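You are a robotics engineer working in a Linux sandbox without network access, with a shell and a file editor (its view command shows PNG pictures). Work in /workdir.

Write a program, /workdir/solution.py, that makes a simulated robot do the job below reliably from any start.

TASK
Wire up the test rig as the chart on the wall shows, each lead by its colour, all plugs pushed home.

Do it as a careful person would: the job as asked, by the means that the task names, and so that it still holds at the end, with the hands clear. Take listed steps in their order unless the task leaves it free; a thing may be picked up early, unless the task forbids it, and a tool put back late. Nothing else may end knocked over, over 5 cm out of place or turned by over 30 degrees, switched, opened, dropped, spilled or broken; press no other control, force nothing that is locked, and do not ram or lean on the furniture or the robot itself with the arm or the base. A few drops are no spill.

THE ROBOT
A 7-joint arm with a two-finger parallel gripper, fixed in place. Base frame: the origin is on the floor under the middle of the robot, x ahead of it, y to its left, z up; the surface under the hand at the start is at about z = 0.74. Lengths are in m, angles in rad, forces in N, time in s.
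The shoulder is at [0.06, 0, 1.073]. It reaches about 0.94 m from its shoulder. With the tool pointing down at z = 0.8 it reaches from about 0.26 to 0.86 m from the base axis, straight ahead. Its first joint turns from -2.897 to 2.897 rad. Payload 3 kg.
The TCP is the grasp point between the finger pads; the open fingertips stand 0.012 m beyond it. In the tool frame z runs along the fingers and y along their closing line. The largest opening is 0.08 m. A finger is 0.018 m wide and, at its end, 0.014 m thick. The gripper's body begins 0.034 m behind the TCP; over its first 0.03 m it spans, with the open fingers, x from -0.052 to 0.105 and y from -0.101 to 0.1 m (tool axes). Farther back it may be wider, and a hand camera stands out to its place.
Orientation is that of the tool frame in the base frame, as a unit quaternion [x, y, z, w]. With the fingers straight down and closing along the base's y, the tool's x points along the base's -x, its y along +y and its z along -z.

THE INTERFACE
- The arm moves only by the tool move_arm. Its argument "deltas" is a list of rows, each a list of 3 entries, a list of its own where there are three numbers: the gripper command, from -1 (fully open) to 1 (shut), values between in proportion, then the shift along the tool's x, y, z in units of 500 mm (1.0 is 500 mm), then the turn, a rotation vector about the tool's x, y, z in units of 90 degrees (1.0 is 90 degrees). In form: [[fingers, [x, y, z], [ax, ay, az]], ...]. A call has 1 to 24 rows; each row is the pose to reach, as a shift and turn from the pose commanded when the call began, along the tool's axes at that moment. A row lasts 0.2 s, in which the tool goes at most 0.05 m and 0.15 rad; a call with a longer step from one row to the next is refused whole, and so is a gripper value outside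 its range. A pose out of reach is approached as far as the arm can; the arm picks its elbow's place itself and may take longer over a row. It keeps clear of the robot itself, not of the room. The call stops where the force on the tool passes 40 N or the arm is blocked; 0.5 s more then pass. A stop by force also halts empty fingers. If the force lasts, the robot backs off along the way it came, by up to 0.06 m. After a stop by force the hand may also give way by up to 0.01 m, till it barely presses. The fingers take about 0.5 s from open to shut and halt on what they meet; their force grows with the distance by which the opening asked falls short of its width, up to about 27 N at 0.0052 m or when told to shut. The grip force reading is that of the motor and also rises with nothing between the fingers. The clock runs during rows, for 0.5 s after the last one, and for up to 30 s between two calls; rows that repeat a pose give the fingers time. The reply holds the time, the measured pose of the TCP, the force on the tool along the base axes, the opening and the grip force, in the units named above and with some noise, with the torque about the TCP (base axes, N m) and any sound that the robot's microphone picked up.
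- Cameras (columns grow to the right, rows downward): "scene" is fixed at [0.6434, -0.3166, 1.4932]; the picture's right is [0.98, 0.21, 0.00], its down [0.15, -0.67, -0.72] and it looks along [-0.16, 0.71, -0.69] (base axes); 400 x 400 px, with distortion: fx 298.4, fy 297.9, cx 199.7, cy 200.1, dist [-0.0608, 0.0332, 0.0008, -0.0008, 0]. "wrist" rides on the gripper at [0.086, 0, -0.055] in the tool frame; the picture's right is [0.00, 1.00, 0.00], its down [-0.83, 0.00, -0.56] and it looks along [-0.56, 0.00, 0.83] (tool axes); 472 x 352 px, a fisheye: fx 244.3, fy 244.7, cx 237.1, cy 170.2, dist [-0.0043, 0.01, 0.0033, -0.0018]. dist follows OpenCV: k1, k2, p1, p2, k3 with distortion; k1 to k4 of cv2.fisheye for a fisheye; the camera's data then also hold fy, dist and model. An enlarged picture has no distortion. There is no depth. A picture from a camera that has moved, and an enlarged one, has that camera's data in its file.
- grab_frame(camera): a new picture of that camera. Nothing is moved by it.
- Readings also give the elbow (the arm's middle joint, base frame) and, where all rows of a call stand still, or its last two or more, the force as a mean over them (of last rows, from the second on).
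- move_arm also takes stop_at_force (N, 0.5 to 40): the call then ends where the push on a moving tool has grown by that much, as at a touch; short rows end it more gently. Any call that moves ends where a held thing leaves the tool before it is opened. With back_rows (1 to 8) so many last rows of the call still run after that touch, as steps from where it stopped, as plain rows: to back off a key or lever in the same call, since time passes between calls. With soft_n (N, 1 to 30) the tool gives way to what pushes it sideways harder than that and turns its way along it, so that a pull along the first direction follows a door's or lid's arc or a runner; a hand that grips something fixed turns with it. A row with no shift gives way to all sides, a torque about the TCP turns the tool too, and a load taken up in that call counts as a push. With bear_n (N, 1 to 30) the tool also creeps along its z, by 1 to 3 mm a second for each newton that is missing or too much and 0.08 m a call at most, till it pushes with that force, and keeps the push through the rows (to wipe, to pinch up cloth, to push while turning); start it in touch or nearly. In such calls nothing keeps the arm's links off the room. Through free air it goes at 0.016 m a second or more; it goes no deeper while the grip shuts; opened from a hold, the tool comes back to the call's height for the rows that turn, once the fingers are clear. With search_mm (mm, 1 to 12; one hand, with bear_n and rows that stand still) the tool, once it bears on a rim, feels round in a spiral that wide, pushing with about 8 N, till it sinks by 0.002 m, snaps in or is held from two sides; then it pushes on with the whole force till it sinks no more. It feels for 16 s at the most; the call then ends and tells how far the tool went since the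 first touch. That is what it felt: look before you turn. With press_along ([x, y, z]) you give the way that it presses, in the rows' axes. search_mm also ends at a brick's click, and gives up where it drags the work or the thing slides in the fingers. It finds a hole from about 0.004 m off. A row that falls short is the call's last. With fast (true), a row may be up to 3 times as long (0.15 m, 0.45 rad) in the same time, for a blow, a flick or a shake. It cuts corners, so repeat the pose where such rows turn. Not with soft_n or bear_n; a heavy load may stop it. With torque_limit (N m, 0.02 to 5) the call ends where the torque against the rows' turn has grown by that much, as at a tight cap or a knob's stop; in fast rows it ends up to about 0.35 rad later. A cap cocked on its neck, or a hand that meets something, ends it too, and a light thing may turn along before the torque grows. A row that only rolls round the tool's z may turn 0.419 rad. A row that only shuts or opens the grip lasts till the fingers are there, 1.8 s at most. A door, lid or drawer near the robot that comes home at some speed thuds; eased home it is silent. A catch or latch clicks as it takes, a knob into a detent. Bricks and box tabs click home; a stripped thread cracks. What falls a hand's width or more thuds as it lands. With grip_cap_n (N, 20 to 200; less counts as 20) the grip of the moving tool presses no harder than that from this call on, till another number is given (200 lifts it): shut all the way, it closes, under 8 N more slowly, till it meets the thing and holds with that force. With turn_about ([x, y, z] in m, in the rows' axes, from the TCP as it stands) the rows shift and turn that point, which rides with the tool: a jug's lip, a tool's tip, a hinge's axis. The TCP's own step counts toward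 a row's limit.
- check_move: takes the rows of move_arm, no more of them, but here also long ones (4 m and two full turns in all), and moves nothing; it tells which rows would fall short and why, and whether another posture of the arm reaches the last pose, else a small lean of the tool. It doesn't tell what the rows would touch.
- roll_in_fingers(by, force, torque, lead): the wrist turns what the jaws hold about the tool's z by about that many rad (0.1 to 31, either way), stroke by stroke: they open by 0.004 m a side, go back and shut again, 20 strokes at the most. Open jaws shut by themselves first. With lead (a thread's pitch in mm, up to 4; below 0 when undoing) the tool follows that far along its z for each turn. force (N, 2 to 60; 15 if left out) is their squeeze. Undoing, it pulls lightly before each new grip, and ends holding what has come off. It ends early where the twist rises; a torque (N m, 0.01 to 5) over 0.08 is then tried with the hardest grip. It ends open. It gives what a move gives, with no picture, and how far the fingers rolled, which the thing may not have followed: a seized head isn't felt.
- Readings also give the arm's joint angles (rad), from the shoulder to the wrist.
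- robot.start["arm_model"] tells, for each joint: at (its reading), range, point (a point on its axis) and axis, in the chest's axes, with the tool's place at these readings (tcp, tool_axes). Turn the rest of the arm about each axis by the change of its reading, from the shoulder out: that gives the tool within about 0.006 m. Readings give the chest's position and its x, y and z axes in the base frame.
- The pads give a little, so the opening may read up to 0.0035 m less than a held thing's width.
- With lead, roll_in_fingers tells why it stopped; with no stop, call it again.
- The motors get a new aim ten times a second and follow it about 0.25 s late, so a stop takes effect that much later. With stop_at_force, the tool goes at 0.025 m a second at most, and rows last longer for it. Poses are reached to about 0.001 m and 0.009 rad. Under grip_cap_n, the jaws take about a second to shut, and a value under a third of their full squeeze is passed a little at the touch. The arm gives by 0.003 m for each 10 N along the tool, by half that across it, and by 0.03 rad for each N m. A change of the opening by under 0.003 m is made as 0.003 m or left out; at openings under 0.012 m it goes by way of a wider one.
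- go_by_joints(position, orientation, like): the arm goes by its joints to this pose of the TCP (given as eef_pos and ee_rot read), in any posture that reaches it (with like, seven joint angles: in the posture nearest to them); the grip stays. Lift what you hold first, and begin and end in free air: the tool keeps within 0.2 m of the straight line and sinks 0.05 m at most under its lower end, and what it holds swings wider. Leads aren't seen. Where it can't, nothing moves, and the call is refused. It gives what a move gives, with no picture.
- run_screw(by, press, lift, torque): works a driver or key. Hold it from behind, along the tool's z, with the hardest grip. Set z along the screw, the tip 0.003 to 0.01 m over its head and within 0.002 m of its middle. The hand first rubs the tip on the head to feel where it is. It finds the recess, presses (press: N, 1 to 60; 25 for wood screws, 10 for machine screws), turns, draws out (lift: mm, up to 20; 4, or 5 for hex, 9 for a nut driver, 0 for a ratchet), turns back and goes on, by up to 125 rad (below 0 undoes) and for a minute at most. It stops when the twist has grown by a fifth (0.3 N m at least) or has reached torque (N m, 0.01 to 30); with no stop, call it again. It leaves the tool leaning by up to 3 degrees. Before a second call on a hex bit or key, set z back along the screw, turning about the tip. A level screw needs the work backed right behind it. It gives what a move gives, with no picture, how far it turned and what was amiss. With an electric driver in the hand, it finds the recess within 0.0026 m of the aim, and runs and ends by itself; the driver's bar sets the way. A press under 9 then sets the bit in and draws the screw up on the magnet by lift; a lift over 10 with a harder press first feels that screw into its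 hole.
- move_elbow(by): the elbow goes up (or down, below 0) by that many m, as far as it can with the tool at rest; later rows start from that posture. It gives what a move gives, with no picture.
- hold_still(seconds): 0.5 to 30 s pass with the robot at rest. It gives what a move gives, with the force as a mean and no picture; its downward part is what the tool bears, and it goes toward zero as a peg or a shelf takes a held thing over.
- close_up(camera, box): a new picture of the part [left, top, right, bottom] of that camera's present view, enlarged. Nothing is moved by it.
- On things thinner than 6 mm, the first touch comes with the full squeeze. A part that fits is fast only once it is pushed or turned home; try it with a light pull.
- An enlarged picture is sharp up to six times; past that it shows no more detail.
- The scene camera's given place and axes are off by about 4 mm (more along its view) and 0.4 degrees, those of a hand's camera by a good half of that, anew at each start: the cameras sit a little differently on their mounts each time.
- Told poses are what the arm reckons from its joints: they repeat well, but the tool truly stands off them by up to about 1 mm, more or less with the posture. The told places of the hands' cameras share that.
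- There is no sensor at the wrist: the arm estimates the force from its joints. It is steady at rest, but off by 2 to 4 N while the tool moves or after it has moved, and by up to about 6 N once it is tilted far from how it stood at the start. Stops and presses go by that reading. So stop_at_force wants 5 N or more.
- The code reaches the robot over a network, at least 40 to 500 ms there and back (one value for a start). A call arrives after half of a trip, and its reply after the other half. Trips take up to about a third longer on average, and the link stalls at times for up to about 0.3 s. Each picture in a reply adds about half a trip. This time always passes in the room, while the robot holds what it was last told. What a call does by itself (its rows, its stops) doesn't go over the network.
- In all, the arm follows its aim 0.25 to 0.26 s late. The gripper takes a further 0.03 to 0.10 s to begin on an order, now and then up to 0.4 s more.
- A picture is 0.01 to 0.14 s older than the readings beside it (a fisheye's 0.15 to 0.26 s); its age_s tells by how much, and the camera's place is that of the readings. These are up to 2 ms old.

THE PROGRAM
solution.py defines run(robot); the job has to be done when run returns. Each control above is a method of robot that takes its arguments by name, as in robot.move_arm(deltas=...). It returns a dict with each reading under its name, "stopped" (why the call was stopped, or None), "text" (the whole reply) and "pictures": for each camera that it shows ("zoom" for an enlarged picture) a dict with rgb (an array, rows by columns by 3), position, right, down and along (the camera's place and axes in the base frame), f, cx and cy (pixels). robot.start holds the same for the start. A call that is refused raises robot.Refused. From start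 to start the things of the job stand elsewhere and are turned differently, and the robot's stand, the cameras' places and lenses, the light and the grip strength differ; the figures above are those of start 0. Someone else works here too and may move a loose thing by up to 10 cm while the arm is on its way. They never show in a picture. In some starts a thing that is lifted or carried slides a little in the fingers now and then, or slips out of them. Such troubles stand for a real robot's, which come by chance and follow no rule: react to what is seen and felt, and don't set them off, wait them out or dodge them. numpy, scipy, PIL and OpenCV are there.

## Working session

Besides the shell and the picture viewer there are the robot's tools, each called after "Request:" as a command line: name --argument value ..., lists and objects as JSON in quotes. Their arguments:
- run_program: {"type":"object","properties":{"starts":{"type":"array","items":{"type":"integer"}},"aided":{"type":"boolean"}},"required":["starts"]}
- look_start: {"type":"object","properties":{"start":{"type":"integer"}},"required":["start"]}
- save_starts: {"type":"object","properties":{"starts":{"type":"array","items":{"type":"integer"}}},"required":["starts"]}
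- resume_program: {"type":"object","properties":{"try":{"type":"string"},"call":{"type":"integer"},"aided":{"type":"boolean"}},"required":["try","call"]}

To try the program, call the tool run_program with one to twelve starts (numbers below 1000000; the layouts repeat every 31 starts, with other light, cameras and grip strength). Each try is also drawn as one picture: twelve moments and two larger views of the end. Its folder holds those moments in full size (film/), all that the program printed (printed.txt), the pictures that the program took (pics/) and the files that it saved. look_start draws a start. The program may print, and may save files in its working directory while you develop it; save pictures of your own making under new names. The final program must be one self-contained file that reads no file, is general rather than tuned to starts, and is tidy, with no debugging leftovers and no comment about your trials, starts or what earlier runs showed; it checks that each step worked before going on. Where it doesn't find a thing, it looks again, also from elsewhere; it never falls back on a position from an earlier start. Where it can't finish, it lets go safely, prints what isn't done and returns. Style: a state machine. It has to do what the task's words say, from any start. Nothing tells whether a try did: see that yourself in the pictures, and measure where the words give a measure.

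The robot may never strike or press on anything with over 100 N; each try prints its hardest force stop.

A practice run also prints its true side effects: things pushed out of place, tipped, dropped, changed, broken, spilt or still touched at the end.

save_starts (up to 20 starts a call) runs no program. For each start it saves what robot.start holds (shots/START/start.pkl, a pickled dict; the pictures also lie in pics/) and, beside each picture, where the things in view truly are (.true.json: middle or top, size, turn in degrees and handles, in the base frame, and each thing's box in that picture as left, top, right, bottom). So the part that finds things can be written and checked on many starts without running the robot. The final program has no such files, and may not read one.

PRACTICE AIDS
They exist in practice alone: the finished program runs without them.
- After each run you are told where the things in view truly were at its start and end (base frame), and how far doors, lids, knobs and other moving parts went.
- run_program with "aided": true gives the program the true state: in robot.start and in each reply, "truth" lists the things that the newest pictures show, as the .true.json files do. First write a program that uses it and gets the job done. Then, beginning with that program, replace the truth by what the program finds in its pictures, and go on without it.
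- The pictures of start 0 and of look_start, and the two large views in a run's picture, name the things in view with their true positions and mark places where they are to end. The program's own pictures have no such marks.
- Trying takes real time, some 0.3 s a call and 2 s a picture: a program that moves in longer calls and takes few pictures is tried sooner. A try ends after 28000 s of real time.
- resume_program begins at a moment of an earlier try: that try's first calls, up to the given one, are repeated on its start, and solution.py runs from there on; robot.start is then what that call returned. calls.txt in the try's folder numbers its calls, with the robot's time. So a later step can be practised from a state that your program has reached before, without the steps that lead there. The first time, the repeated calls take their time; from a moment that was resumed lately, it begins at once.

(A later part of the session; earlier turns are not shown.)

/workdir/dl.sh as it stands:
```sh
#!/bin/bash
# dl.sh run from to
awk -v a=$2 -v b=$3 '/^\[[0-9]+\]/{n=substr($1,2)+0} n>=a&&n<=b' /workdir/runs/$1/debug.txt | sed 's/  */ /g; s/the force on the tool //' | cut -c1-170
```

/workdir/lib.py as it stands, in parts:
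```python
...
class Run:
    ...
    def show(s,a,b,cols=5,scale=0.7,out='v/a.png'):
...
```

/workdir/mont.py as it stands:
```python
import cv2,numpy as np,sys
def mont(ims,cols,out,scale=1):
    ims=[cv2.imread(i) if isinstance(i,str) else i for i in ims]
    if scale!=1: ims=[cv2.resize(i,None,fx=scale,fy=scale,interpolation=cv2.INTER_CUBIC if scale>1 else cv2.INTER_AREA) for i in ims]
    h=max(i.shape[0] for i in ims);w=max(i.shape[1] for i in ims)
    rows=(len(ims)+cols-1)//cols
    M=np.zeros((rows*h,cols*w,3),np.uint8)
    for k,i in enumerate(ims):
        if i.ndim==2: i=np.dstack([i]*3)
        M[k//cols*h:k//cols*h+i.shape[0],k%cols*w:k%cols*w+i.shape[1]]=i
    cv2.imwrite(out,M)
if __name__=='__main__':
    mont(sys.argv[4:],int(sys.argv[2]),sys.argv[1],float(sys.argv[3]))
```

View /workdir/v/a.png

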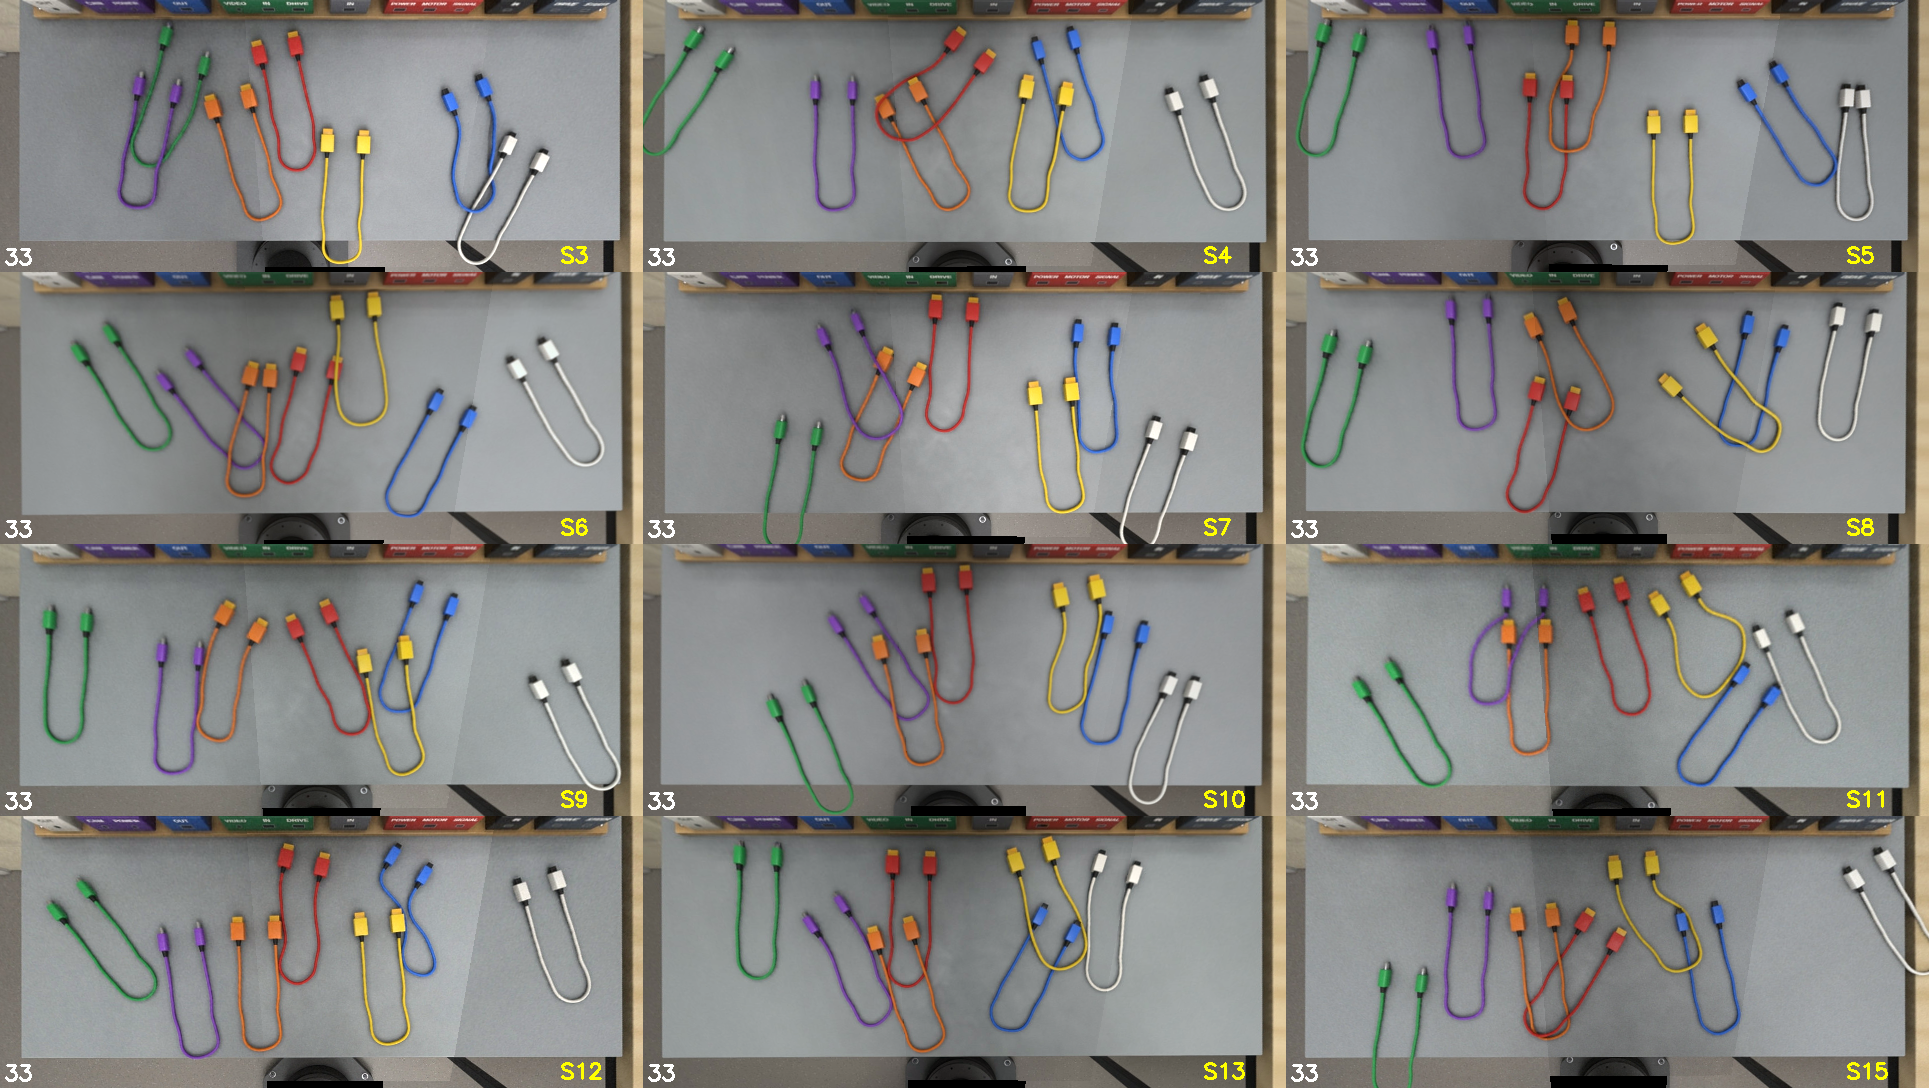

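```bash
cd /workdir && ./dl.sh 011_start2 398 411;  python3 - <<'EOF'
from lib import *
r=Run('011_start2'); r.show([404,405,406,407,408,409,410,411,412,464,828,838,1003],0,6,0.6)
EOF
grep -h -B1 "has come out" runs/011_start{1,2}/debug.txt | grep fit | sed 's/  */ /g'
```

```text
[398] t=519 survey
[402] t=522 survey
 -> green [-52.6 348.7 5.5] [61. 0. 0.] m=0.86 socket 4 others 3 []
[408] t=532 inspect
 plug green [-53. 350.4 5.5] [57.1 -0.1 0. ] m=0.92
 grasp [-57.1 346.3 16.2] [45.1 18. 0. ] hold [ 2.3 0. -12. ] [ 0. -18.1 0. ] gap 6.5 final True cost 18
[410] t=536 grip
 fit 412 green [-51.5 354.4 5.5] [59.6 -0.3 -0. ] m=0.64 d [4.2 0.9 0. ] [ 2.5 -0.2 -0. ]
!! green plug: it has moved
 hold [15.7 0. -9.8] [0. 1.8 0. ] w 0.0241
 fit 687 orange [-14.4 32.3 23. ] [-0.1 -0. 0. ] m=0.37 d [-2.4 1.3 -0. ] [-0.1 -0. 0. ]
 fit 689 yellow [-12. -37. 23.] [0. 0. 0.] m=0.00 d [0. 0. 0.] [0. 0. 0.]
 fit 691 orange [ -12. -105. 23.] [-0. -0. -0.] m=0.01 d [-0. 0. 0.] [-0. -0. -0.]
 fit 828 purple [-14.7 292.4 23. ] [-0. 0. -0.] m=0.27 d [-2.7 1.4 0. ] [-0. 0. -0.]
 fit 838 orange [-12. 30.9 23. ] [0. 0. 0.] m=0.01 d [ 0. -0.1 -0. ] [0. 0. 0.]
 fit 1003 red [-12. 71. 23.] [0. 0. 0.] m=0.00 d [0. 0. 0.] [0. 0. 0.]
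```

View /workdir/v/a.png

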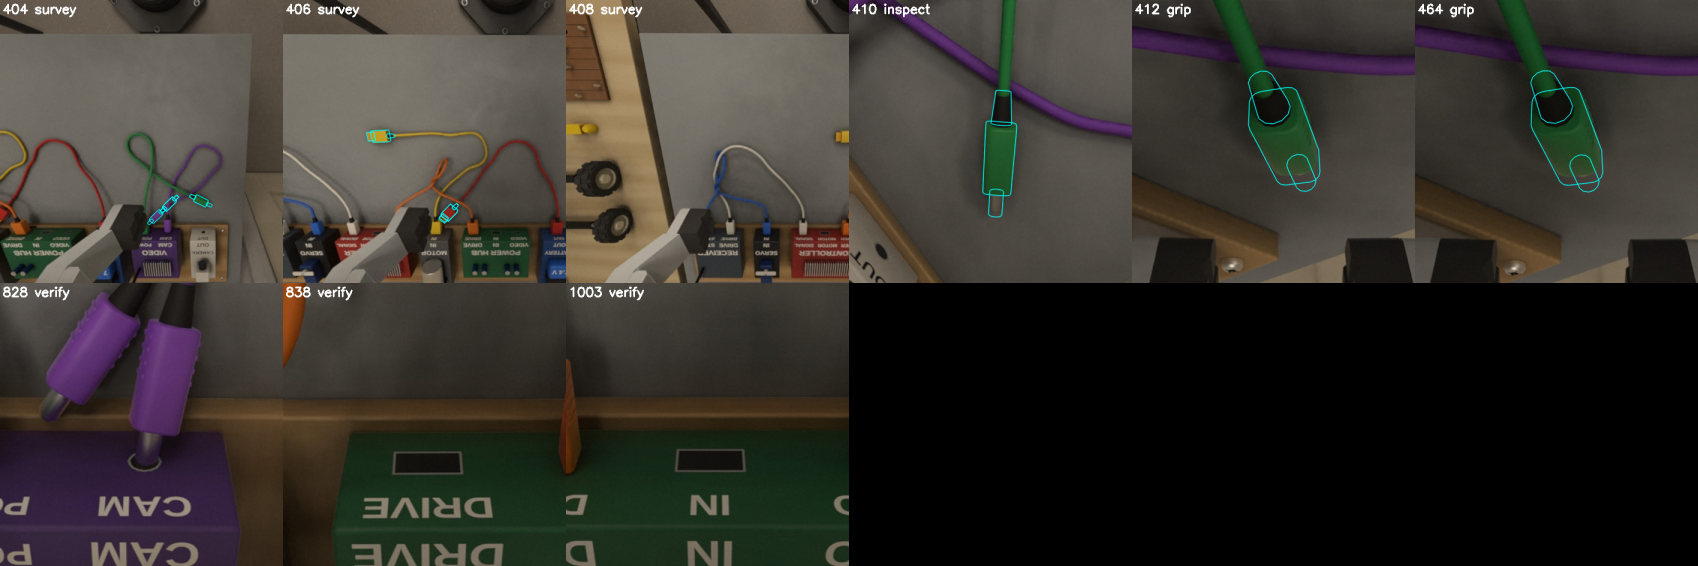

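```bash
cd /workdir && ls && wc -l src/*.py && cat src/10_geometry.py src/20_pictures.py
```

```text
build.sh
dev.py
dl.sh
ed.py
exp
lib.py
mont.py
old
pics
runs
shots
solution.py
src
start0
t1.py
t10.py
t2.py
t3.py
t4.py
t5.py
t6.py
t7.py
t8.py
t9.py
v
  166 src/10_geometry.py
  255 src/20_pictures.py
  208 src/30_plugs.py
  181 src/40_planning.py
   88 src/50_robot.py
  394 src/60_job.py
   74 src/90_debug.py
 1366 total
"""Wire up the test rig as its wall chart shows.

The program finds the rig, reads the chart and then takes the plugs one by one: it
inspects a plug, grips it, checks it in the hand, pushes it into its socket till it
snaps and looks whether it is home. Job holds the state machine.

Rig frame: origin on the table under the middle of the socket row, x into the
sockets, y to the left, z up. Hand frame: origin at the TCP, x away from the hand
camera, y along the closing line, z towards the wrist. Plug frame: origin in the
middle of the body, x towards the tip, y across its width. Units are m, rad and N.
"""
from collections import Counter, namedtuple
from enum import Enum
from itertools import product

import cv2
import numpy as np
from scipy.optimize import least_squares, minimize
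from scipy.spatial.transform import Rotation

# ---------------------------------------------------------------- the equipment

# Cross-sections are (width, height, corner radius).
Kind = namedtuple("Kind", "body tip tip_length tip_paint hole")
ROUND = Kind((0.011, 0.011, 0.0025), (0.0055, 0.0055, 0.0027), 0.0095, None, (0.0066, 0.0066, 0.0033))
WIDE = Kind((0.018, 0.011, 0.001), (0.0138, 0.0066, 0.0005), 0.008, "amber", (0.0148, 0.0074, 0.0))
SMALL = Kind((0.013, 0.010, 0.001), (0.008, 0.003, 0.0005), 0.0075, "black", (0.0092, 0.004, 0.0))
BODY_HALF, BOOT_LENGTH = 0.012, 0.010
CORD_LENGTH, CORD_THICKNESS = 0.29, 0.004

HUES = {"red": 2, "orange": 22, "amber": 39, "yellow": 49, "green": 137, "blue": 218, "purple": 272}
LEAD_HUES = tuple(name for name in HUES if name != "amber")

# The units from left to right: paint (if it is a bright one), width and sockets.
UNITS = ((None, 0.044, (ROUND,)), ("purple", 0.080, (ROUND, ROUND)), ("blue", 0.056, (WIDE,)),
         ("green", 0.120, (ROUND, WIDE, WIDE)), (None, 0.052, (WIDE,)),
         ("red", 0.120, (WIDE, WIDE, SMALL)), (None, 0.046, (SMALL,)), (None, 0.080, (SMALL, SMALL)))
UNIT_GAP, UNIT_DEPTH, UNIT_TOP, ROW_HALF = 0.022, 0.085, 0.044, 0.377
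SOCKET_PITCH, SOCKET_HEIGHT = 0.040, 0.023
BOARD_FRONT, BOARD_TOP = -0.005, 0.010
TABLE_HEIGHT, TABLE_FRONT, TABLE_HALF, WALL = 0.74, -0.32, 0.43, 0.17

# Boxes that the hand keeps out of, as (lowest corner, highest corner).
FIXTURES = (((BOARD_FRONT, -0.4, -1), (WALL, 0.4, BOARD_TOP)),
            ((0.0, -0.385, -1), (WALL, 0.385, UNIT_TOP + 0.002)),
            ((0.022, -0.385, -1), (WALL, 0.385, 0.081)),   # fittings on the units
            ((0.035, 0.225, -1), (0.07, 0.257, 0.115)),    # aerials
            ((0.035, -0.382, -1), (0.07, -0.35, 0.115)),
            ((WALL - 0.03, -2, -1), (2, 2, 2)),
            ((-2, -2, -1), (2, -0.5, 0.12)),               # the bench next door
            ((-2, -2, -1), (2, 2, 0.0)))

SHOULDER = np.array([0.06, 0.0, 1.073])
ARM_LENGTH, WRIST_ABOVE, WRIST_ASIDE = 0.7175, 0.2068, 0.088
SWING_RANGE = (-1.9, 2.4)
FINGER_HALF, FINGER_THICKNESS, FINGER_END, PAD_THICKNESS = 0.009, 0.014, 0.0125, 0.0095
MAX_OPENING = 0.08
CAMERA_IN_HAND = np.array([-0.086, 0.0, 0.055])
ARM_STIFFNESS = 3000

Socket = namedtuple("Socket", "y kind")


def lay_out_row():
    """The sockets from left to right, and (middle, width) of each brightly painted unit."""
    sockets, painted, edge = [], {}, ROW_HALF
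    for paint, width, kinds in UNITS:
        middle = edge - width / 2
        if paint:
            painted[paint] = (middle, width)
        sockets += [Socket(middle + ((len(kinds) - 1) / 2 - i) * SOCKET_PITCH, kind)
                    for i, kind in enumerate(kinds)]
        edge -= width + UNIT_GAP
    return sockets, painted


SOCKETS, PAINTED_UNITS = lay_out_row()

# ---------------------------------------------------------------- geometry

norm = np.linalg.norm


def wrap(angle):
    return (angle + np.pi) % (2 * np.pi) - np.pi


def ramp(value, zero, one):
    return np.clip((value - zero) / (one - zero), 0, 1)


def points(x, y, z):
    return np.stack(np.broadcast_arrays(x, y, z), -1).astype(float)


def box(low, high):
    return np.array(list(product(*zip(low, high))), float)


def attitude(yaw, pitch=0.0, roll=0.0):
    """A rotation matrix; a positive pitch raises the x axis."""
    return Rotation.from_euler("ZYX", [yaw, -pitch, roll]).as_matrix()


class Pose:
    """A place and an attitude. Calling it maps points out of its own frame."""

    def __init__(self, p=(0, 0, 0), R=np.eye(3)):
        self.p, self.R = np.array(p, float), R

    def __call__(self, local):
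        return np.asarray(local) @ self.R.T + self.p

    def __mul__(self, other):
        return Pose(self(other.p), self.R @ other.R)

    def inverse(self):
        return Pose(-self.p @ self.R, self.R.T)

    def shifted(self, x=0.0, y=0.0, z=0.0):
        return Pose(self.p + (x, y, z), self.R)

    def varied(self, change):
        """This pose after a shift and a turn along its own axes."""
        return self * Pose(change[:3], Rotation.from_rotvec(change[3:]).as_matrix())

    def angle_to(self, other):
        return np.arccos(np.clip((np.sum(self.R * other.R) - 1) / 2, -1, 1))

    @property
    def yaw(self):
        return np.arctan2(self.R[1, 0], self.R[0, 0])

    @property
    def pitch(self):
        return np.arcsin(np.clip(self.R[2, 0], -1, 1))

    @property
    def roll(self):
        return np.arctan2(self.R[2, 1], self.R[2, 2])


def home_pose(socket):
    """The pose of a plug that is pushed home."""
    return Pose((-BODY_HALF, socket.y, SOCKET_HEIGHT))


def ring(x, width, height, radius):
    """The corners of a rounded rectangle across the x axis."""
    angles = (np.arange(4)[:, None] * 90 + [1, 30, 60, 89]).ravel() * np.pi / 180
    c, s = np.cos(angles), np.sin(angles)
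    return points(x, np.sign(c) * (width / 2 - radius) + radius * c,
                  np.sign(s) * (height / 2 - radius) + radius * s)


def plug_parts(kind):
    """The corners of a plug's three convex parts: body, boot and tip."""
    end = BODY_HALF - 0.0002
    return (np.vstack([ring(-end, *kind.body), ring(end, *kind.body)]),
            np.vstack([ring(-BODY_HALF, 0.0074, 0.0074, 0.0037),
                       ring(-BODY_HALF - BOOT_LENGTH, 0.0052, 0.0052, 0.0026)]),
            np.vstack([ring(BODY_HALF, *kind.tip), ring(BODY_HALF + kind.tip_length, *kind.tip)]))


PLUG_PARTS = {kind: plug_parts(kind) for kind in (ROUND, WIDE, SMALL)}

# ---------------------------------------------------------------- pictures


def sample(image, pixels, outside=0.0):
    """An image's values at an array of pixel positions."""
    flat = np.clip(pixels, -9, 9999).astype(np.float32).reshape(-1, 2)
    rows = np.vstack([flat, np.zeros((1024 - len(flat) % 1024, 2), np.float32)]).reshape(-1, 1024, 2)
    values = cv2.remap(np.asarray(image, np.float32), rows, None, cv2.INTER_LINEAR, borderValue=(outside,) * 4)
    return values.reshape(-1, *image.shape[2:])[:len(flat)].reshape(pixels.shape[:-1] + image.shape[2:])


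def blur(image, sigma):
    return cv2.GaussianBlur(np.asarray(image, np.float32), (0, 0), sigma)


def morph(mask, operation, size, shape=cv2.MORPH_ELLIPSE):
    return cv2.morphologyEx(mask.astype(np.uint8), operation, cv2.getStructuringElement(shape, (size, size))) > 0


def outline(pixels):
    """The convex outline of some pixels: the indices of its corners and its outward normals."""
    order = cv2.convexHull(pixels.astype(np.float32), returnPoints=False)[:, 0]
    sides = np.roll(pixels[order], -1, 0) - pixels[order]
    return order, sides[:, ::-1] * (1, -1) / (norm(sides, axis=1, keepdims=True) + 1e-9)


def depth_inside(corners, pixels):
    """How far pixels lie inside the convex outline of the corners."""
    order, normals = outline(corners)
    return (np.sum(corners[order] * normals, 1) - pixels @ normals.T).min(-1)


def hue_maps(rgb):
    """How colourful each pixel of a white-balanced picture is, and how much of each hue it has."""
    rgb = np.asarray(rgb, np.float32)
    hue = cv2.cvtColor(rgb, cv2.COLOR_RGB2HSV)[..., 0]
    colourful = ramp(np.ptp(rgb, axis=2) / (rgb.max(2) + 0.15), 0.2, 0.36)
    off = np.array([np.abs((hue - centre + 180) % 360 - 180) for centre in HUES.values()])
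    share = ramp(off - off.min(0), 4, 0) * ramp(off, 32, 22)
    return colourful, dict(zip(HUES, share * colourful))


class View:
    """A picture and its camera, whose pose is given in the frame that to_frame leads to."""

    def __init__(self, picture, to_frame=Pose(), mount_error=(0, 0, 0)):
        self.rgb = np.asarray(picture["rgb"], np.float32)
        axes = np.array([picture["right"], picture["down"], picture["along"]], float).T
        self.pose = to_frame * Pose(picture["position"], Rotation.from_matrix(axes).as_matrix()) * Pose(mount_error)
        self.focal = np.array([picture["f"], picture.get("fy", picture["f"])])
        self.centre = np.array([picture["cx"], picture["cy"]])
        self.model, self.dist = picture.get("model"), picture.get("dist")

    def project(self, places):
        q = (np.asarray(places) - self.pose.p) @ self.pose.R
        if self.model == "fisheye":
            radius = np.maximum(norm(q[..., :2], axis=-1, keepdims=True), 1e-9)
            angle = np.arctan2(radius, q[..., 2:])
            flat = q[..., :2] / radius * angle * np.polyval([*self.dist[::-1], 1], angle ** 2)
        else:
            flat = q[..., :2] / np.maximum(q[..., 2:], 1e-3)
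            if self.dist is not None:
                k1, k2, p1, p2, k3 = self.dist
                r2, tangential = np.sum(flat ** 2, -1, keepdims=True), np.array([p2, p1])
                flat = flat * (np.polyval([k3, k2, k1, 1], r2) + 2 * (flat @ tangential)[..., None]) + r2 * tangential
        return flat * self.focal + self.centre

    def at(self, image, places, outside=0.0):
        return sample(image, self.project(places), outside)

    def shows(self, places):
        return self.at(np.ones(self.rgb.shape[:2]), places) > 0.99

    def rays(self):
        """The direction of each pixel of a picture without distortion."""
        rows, columns = np.indices(self.rgb.shape[:2])
        flat = (np.stack([columns, rows], -1) - self.centre) / self.focal
        return points(flat[..., 0], flat[..., 1], 1) @ self.pose.R.T

    def silhouette(self, solids):
        """A mask of the pixels that convex solids cover, each given by its corners."""
        mask = np.zeros(self.rgb.shape[:2], np.uint8)
        for corners in solids:
            cv2.fillConvexPoly(mask, cv2.convexHull(np.clip(self.project(corners), -9999, 9999).astype(np.int32)), 1)
        return mask > 0

    def classify(self, table_rgb, distance, known_solids):
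        """Sort the pixels of a close-up, given in the rig frame, by their paint."""
        rgb = blur(self.rgb / table_rgb, 0.7)
        colourful, self.paint = hue_maps(rgb)
        rays = self.rays()
        ground = self.pose.p + rays * self.pose.p[2] / np.maximum(-rays[..., 2:], 1e-3)
        self.hidden = self.silhouette(known_solids)
        self.before_rig = (ground[..., 0] < BOARD_FRONT - 0.001) & ~self.hidden
        table = self.before_rig & (ground[..., 0] > TABLE_FRONT + 0.006) & (abs(ground[..., 1]) < TABLE_HALF - 0.006)

        light = rgb.max(2) + 0.02
        coarse, grey = light[::4, ::4], (table & (colourful < 0.1))[::4, ::4]
        sigma, bare = min(0.012 / distance * self.focal[0] / 4, 25), grey
        for _ in range(3):
            level = (blur(coarse * bare, sigma) + 0.002) / (blur(bare, sigma) + 0.002)
            bare = grey & (coarse > 0.75 * level) & (coarse < 1.15 * level)
        contrast = np.log(light / cv2.resize(level, light.shape[::-1]))

        self.paint["white"] = ramp(contrast, 0.12, 0.26) * (1 - colourful)
        self.paint["black"] = ramp(contrast, -0.5, -0.85) * (1 - colourful)
        self.edges = dict(self.paint, white=2.5 * ramp(contrast, -0.45, 0.55) * (1 - colourful),
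                          black=1.5 * ramp(contrast, -0.25, -1.2))
        self.things = np.max(list(self.paint.values()), 0) * self.before_rig

    def foreign(self, colour):
        """Where leads of other colours than this one show in front of the table."""
        others = np.max([self.paint[name] for name in (*LEAD_HUES, "white") if name != colour], 0)
        return np.clip(others - self.paint[colour] - self.paint["amber"], 0, 1) * self.before_rig


# ---------------------------------------------------------------- hand camera, rig and chart


def find_mount_error(view, opening):
    """How far the hand camera sits off its told place, along its own axes, or None.

    The view is given in the hand frame. Its marks are the two points at the fingers'
    ends where the black pads meet the white fingers.
    """
    step, mark_y, mark_z = 0.0001, opening / 2 + PAD_THICKNESS, -0.010
    ys, zs = mark_y + np.arange(-0.015, 0.015, step), np.arange(0.018, -0.026, -step)
    seen = []
    for side in (-1, 1):
        face = view.at(view.rgb, points(-FINGER_HALF, side * ys, zs[:, None]))
        white, black = cv2.blur(face.min(2), (20, 1)), cv2.blur(face.max(2), (20, 1))
        seam = np.log((white[:, 26:] + 10) / (black[:, :-26] + 10))
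        steady = cv2.erode(seam, np.ones((110, 1), np.uint8), borderValue=0)
        row, column = np.unravel_index(steady.argmax(), steady.shape)
        if steady[row, column] < 0.4:
            return None
        rise = np.diff(face[row - 50:row + 50, column:column + 26].mean((0, 2)))
        rise = np.maximum(rise - 0.3 * rise.max(), 0)
        across = white[row:, column + 26] - black[row:, column]
        end = np.argmax(across < 0.5 * np.median(across[:50]))
        seen.append((-FINGER_HALF, side * (np.average(ys[column:column + 25], weights=rise) + step / 2), zs[row + end]))
    if abs(seen[0][2] - seen[1][2]) > 0.0015:
        return None
    marks = points(-FINGER_HALF, [-mark_y, mark_y], mark_z)
    rays = seen - view.pose.p
    error = least_squares(lambda shift: np.cross(marks - view.pose(shift), rays).ravel() * 1e4, np.zeros(3)).x
    return error if norm(error) < 0.02 else None


def find_rig(view):
    """The rig's rough pose in the base frame, from its painted units, or None."""
    _, paint = hue_maps(blur(view.rgb / np.median(view.rgb, (0, 1)), 0.7))
    step = 0.005
    xs, ys = np.arange(-0.8, 1.3, step), np.arange(-1.2, 1.2, step)
    plane = points(xs, ys[:, None], TABLE_HEIGHT + UNIT_TOP)
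    blobs = {}
    for name in PAINTED_UNITS:
        top = view.at(paint[name], plane)
        blobs[name] = np.sqrt(np.maximum(blur(top, 3) - blur(top, 12), 0))
    in_reach = norm(plane[..., :2] - SHOULDER[:2], axis=-1) < 0.9
    guesses = []
    for yaw in np.radians(np.arange(-140, 141, 2)):
        votes = 0
        for name, (middle, _) in PAINTED_UNITS.items():
            dx, dy, _ = attitude(yaw) @ (UNIT_DEPTH / 2, middle, 0) / step
            votes = votes + cv2.warpAffine(blobs[name], np.float32([[1, 0, -dx], [0, 1, -dy]]), (len(xs), len(ys)))
        row, column = np.unravel_index(np.argmax(votes * in_reach), votes.shape)
        guesses.append((votes[row, column], xs[column], ys[row], yaw))

    def covers(place):
        rig, shares = Pose((*place[:2], TABLE_HEIGHT), attitude(place[2])), []
        for name, (middle, width) in PAINTED_UNITS.items():
            corners = view.project(rig(box((0, middle - width / 2, BOARD_TOP), (UNIT_DEPTH, middle + width / 2, UNIT_TOP))))
            pixels = np.stack(np.meshgrid(*np.linspace(corners.min(0) - 2, corners.max(0) + 2, 50).T), -1)
            weights = ramp(depth_inside(corners, pixels), -1, 1) + 1e-9
            shares.append(np.average(sample(paint[name], pixels), weights=weights))
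        return np.array(shares)

    guess = np.array(max(guesses)[1:])
    simplex = guess + np.vstack([np.zeros(3), np.diag([0.008, 0.008, 0.03])])
    best = minimize(lambda place: -covers(place).mean(), guess, method="Nelder-Mead",
                    options={"initial_simplex": simplex, "xatol": 5e-4, "fatol": 1e-3}).x
    return Pose((*best[:2], TABLE_HEIGHT), attitude(best[2])) if np.sum(covers(best) > 0.3) >= 3 else None


def find_socket(view, socket, doubt):
    """A point on the line of sight to an empty socket, a dark hole in a light rim, or None."""
    step = 0.00015
    width, height, radius = socket.kind.hole
    half_y, half_z, margin = (int(size / step) for size in (width / 2 + 0.0012, height / 2 + 0.0012, doubt))
    dy = np.abs(np.arange(-half_y, half_y + 1)) * step - width / 2 + radius
    dz = np.abs(np.arange(-half_z, half_z + 1))[:, None] * step - height / 2 + radius
    beyond = np.hypot(np.maximum(dy, 0), np.maximum(dz, 0)) + np.minimum(np.maximum(dy, dz), 0) - radius
    bands = (np.exp(-((beyond - 0.0003) / 0.00025) ** 2), np.exp(-((beyond + 0.0004) / 0.0003) ** 2), beyond < -0.0005)
    bands = [np.float32(band / band.sum()) for band in bands]
    ys = socket.y + np.arange(-half_y - margin, half_y + margin + 1) * step
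    zs = SOCKET_HEIGHT + np.arange(-half_z - margin, half_z + margin + 1) * step
    best_score, best = 0.13, None
    for x in np.arange(-int(doubt / 0.004), int(doubt / 0.004) + 1) * 0.004:
        face = view.at(view.rgb.min(2), points(x, ys, zs[:, None]))
        rim, lip, core = (cv2.matchTemplate(np.sqrt(face), band, cv2.TM_CCORR) for band in bands)
        uneven = np.sqrt(np.maximum(cv2.matchTemplate(face, bands[0], cv2.TM_CCORR) - rim ** 2, 0))
        score = (rim - np.maximum(lip, core) - uneven) / (rim + 1)
        row, column = np.unravel_index(score.argmax(), score.shape)
        if score[row, column] > best_score:
            best_score, best = score[row, column], np.array([x, ys[column + half_y], zs[row + half_z]])
    return best


def fit_rig(rig, sightings):
    """The rig pose close to the given one that suits the lines of sight, and the sockets that agree with it.

    A line of sight is (socket, eye, point), in the base frame.
    """
    local = np.array([(0, socket.y, SOCKET_HEIGHT) for socket, _, _ in sightings])
    eyes = np.array([eye for _, eye, _ in sightings])
    rays = np.array([(point - eye) / norm(point - eye) for _, eye, point in sightings])

    def misses(place):
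        return np.cross(Pose(place[:3], attitude(place[3]))(local) - eyes, rays)

    place = start = np.array([*rig.p, rig.yaw])
    leeway = np.array([0.03, 0.03, 0.004, 0.05])
    for scatter in (0.005, 0.0007):
        place = least_squares(lambda q: np.r_[misses(q).ravel(), 0.4 * (q[2] - TABLE_HEIGHT)] / scatter, place,
                              bounds=(start - leeway, start + leeway), loss="cauchy", x_scale=0.001).x
    agreeing = {socket for (socket, _, _), miss in zip(sightings, misses(place)) if norm(miss) < 0.002}
    return Pose(place[:3], attitude(place[3])), agreeing


def read_chart(views):
    """The colour that the chart gives each socket, or None if it doesn't make sense."""
    ys, zs = np.arange(0.45, -0.45, -0.001), np.arange(0.45, 0.12, -0.001)
    wall = points(WALL, ys, zs[:, None])
    chart = np.max([view.at(view.rgb, wall) for view in views], 0)
    _, paint = hue_maps(1.5 * chart / (np.median(chart[:, np.abs(ys) < 0.35], (0, 1)) + 1))
    blocks = []
    for name, (middle, _) in PAINTED_UNITS.items():
        solid = morph(morph(paint[name] > 0.5, cv2.MORPH_CLOSE, 13, cv2.MORPH_RECT), cv2.MORPH_OPEN, 21, cv2.MORPH_RECT)
        count, labels, stats, _ = cv2.connectedComponentsWithStats(solid.astype(np.uint8))
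        if count < 2:
            return None
        rows, columns = np.nonzero(labels == 1 + stats[1:, cv2.CC_STAT_AREA].argmax())
        blocks.append((middle, (columns.min() + columns.max()) / 2, rows.max()))
    middles, columns, feet = np.array(blocks).T
    to_column, row = np.polyfit(middles, columns, 1), int(np.median(feet))
    wiring = {}
    for socket in SOCKETS:
        patch = np.stack(np.meshgrid(np.polyval(to_column, socket.y) + np.arange(-2, 3), row + np.arange(5, 15)), -1)
        share, colour = max((sample(paint[name], patch).mean(), name) for name in LEAD_HUES)
        wiring[socket] = colour if share > 0.3 else "white"
    ends = Counter((colour, socket.kind) for socket, colour in wiring.items())
    return wiring if set(ends.values()) == {2} and len(ends) == len(set(wiring.values())) else None
```

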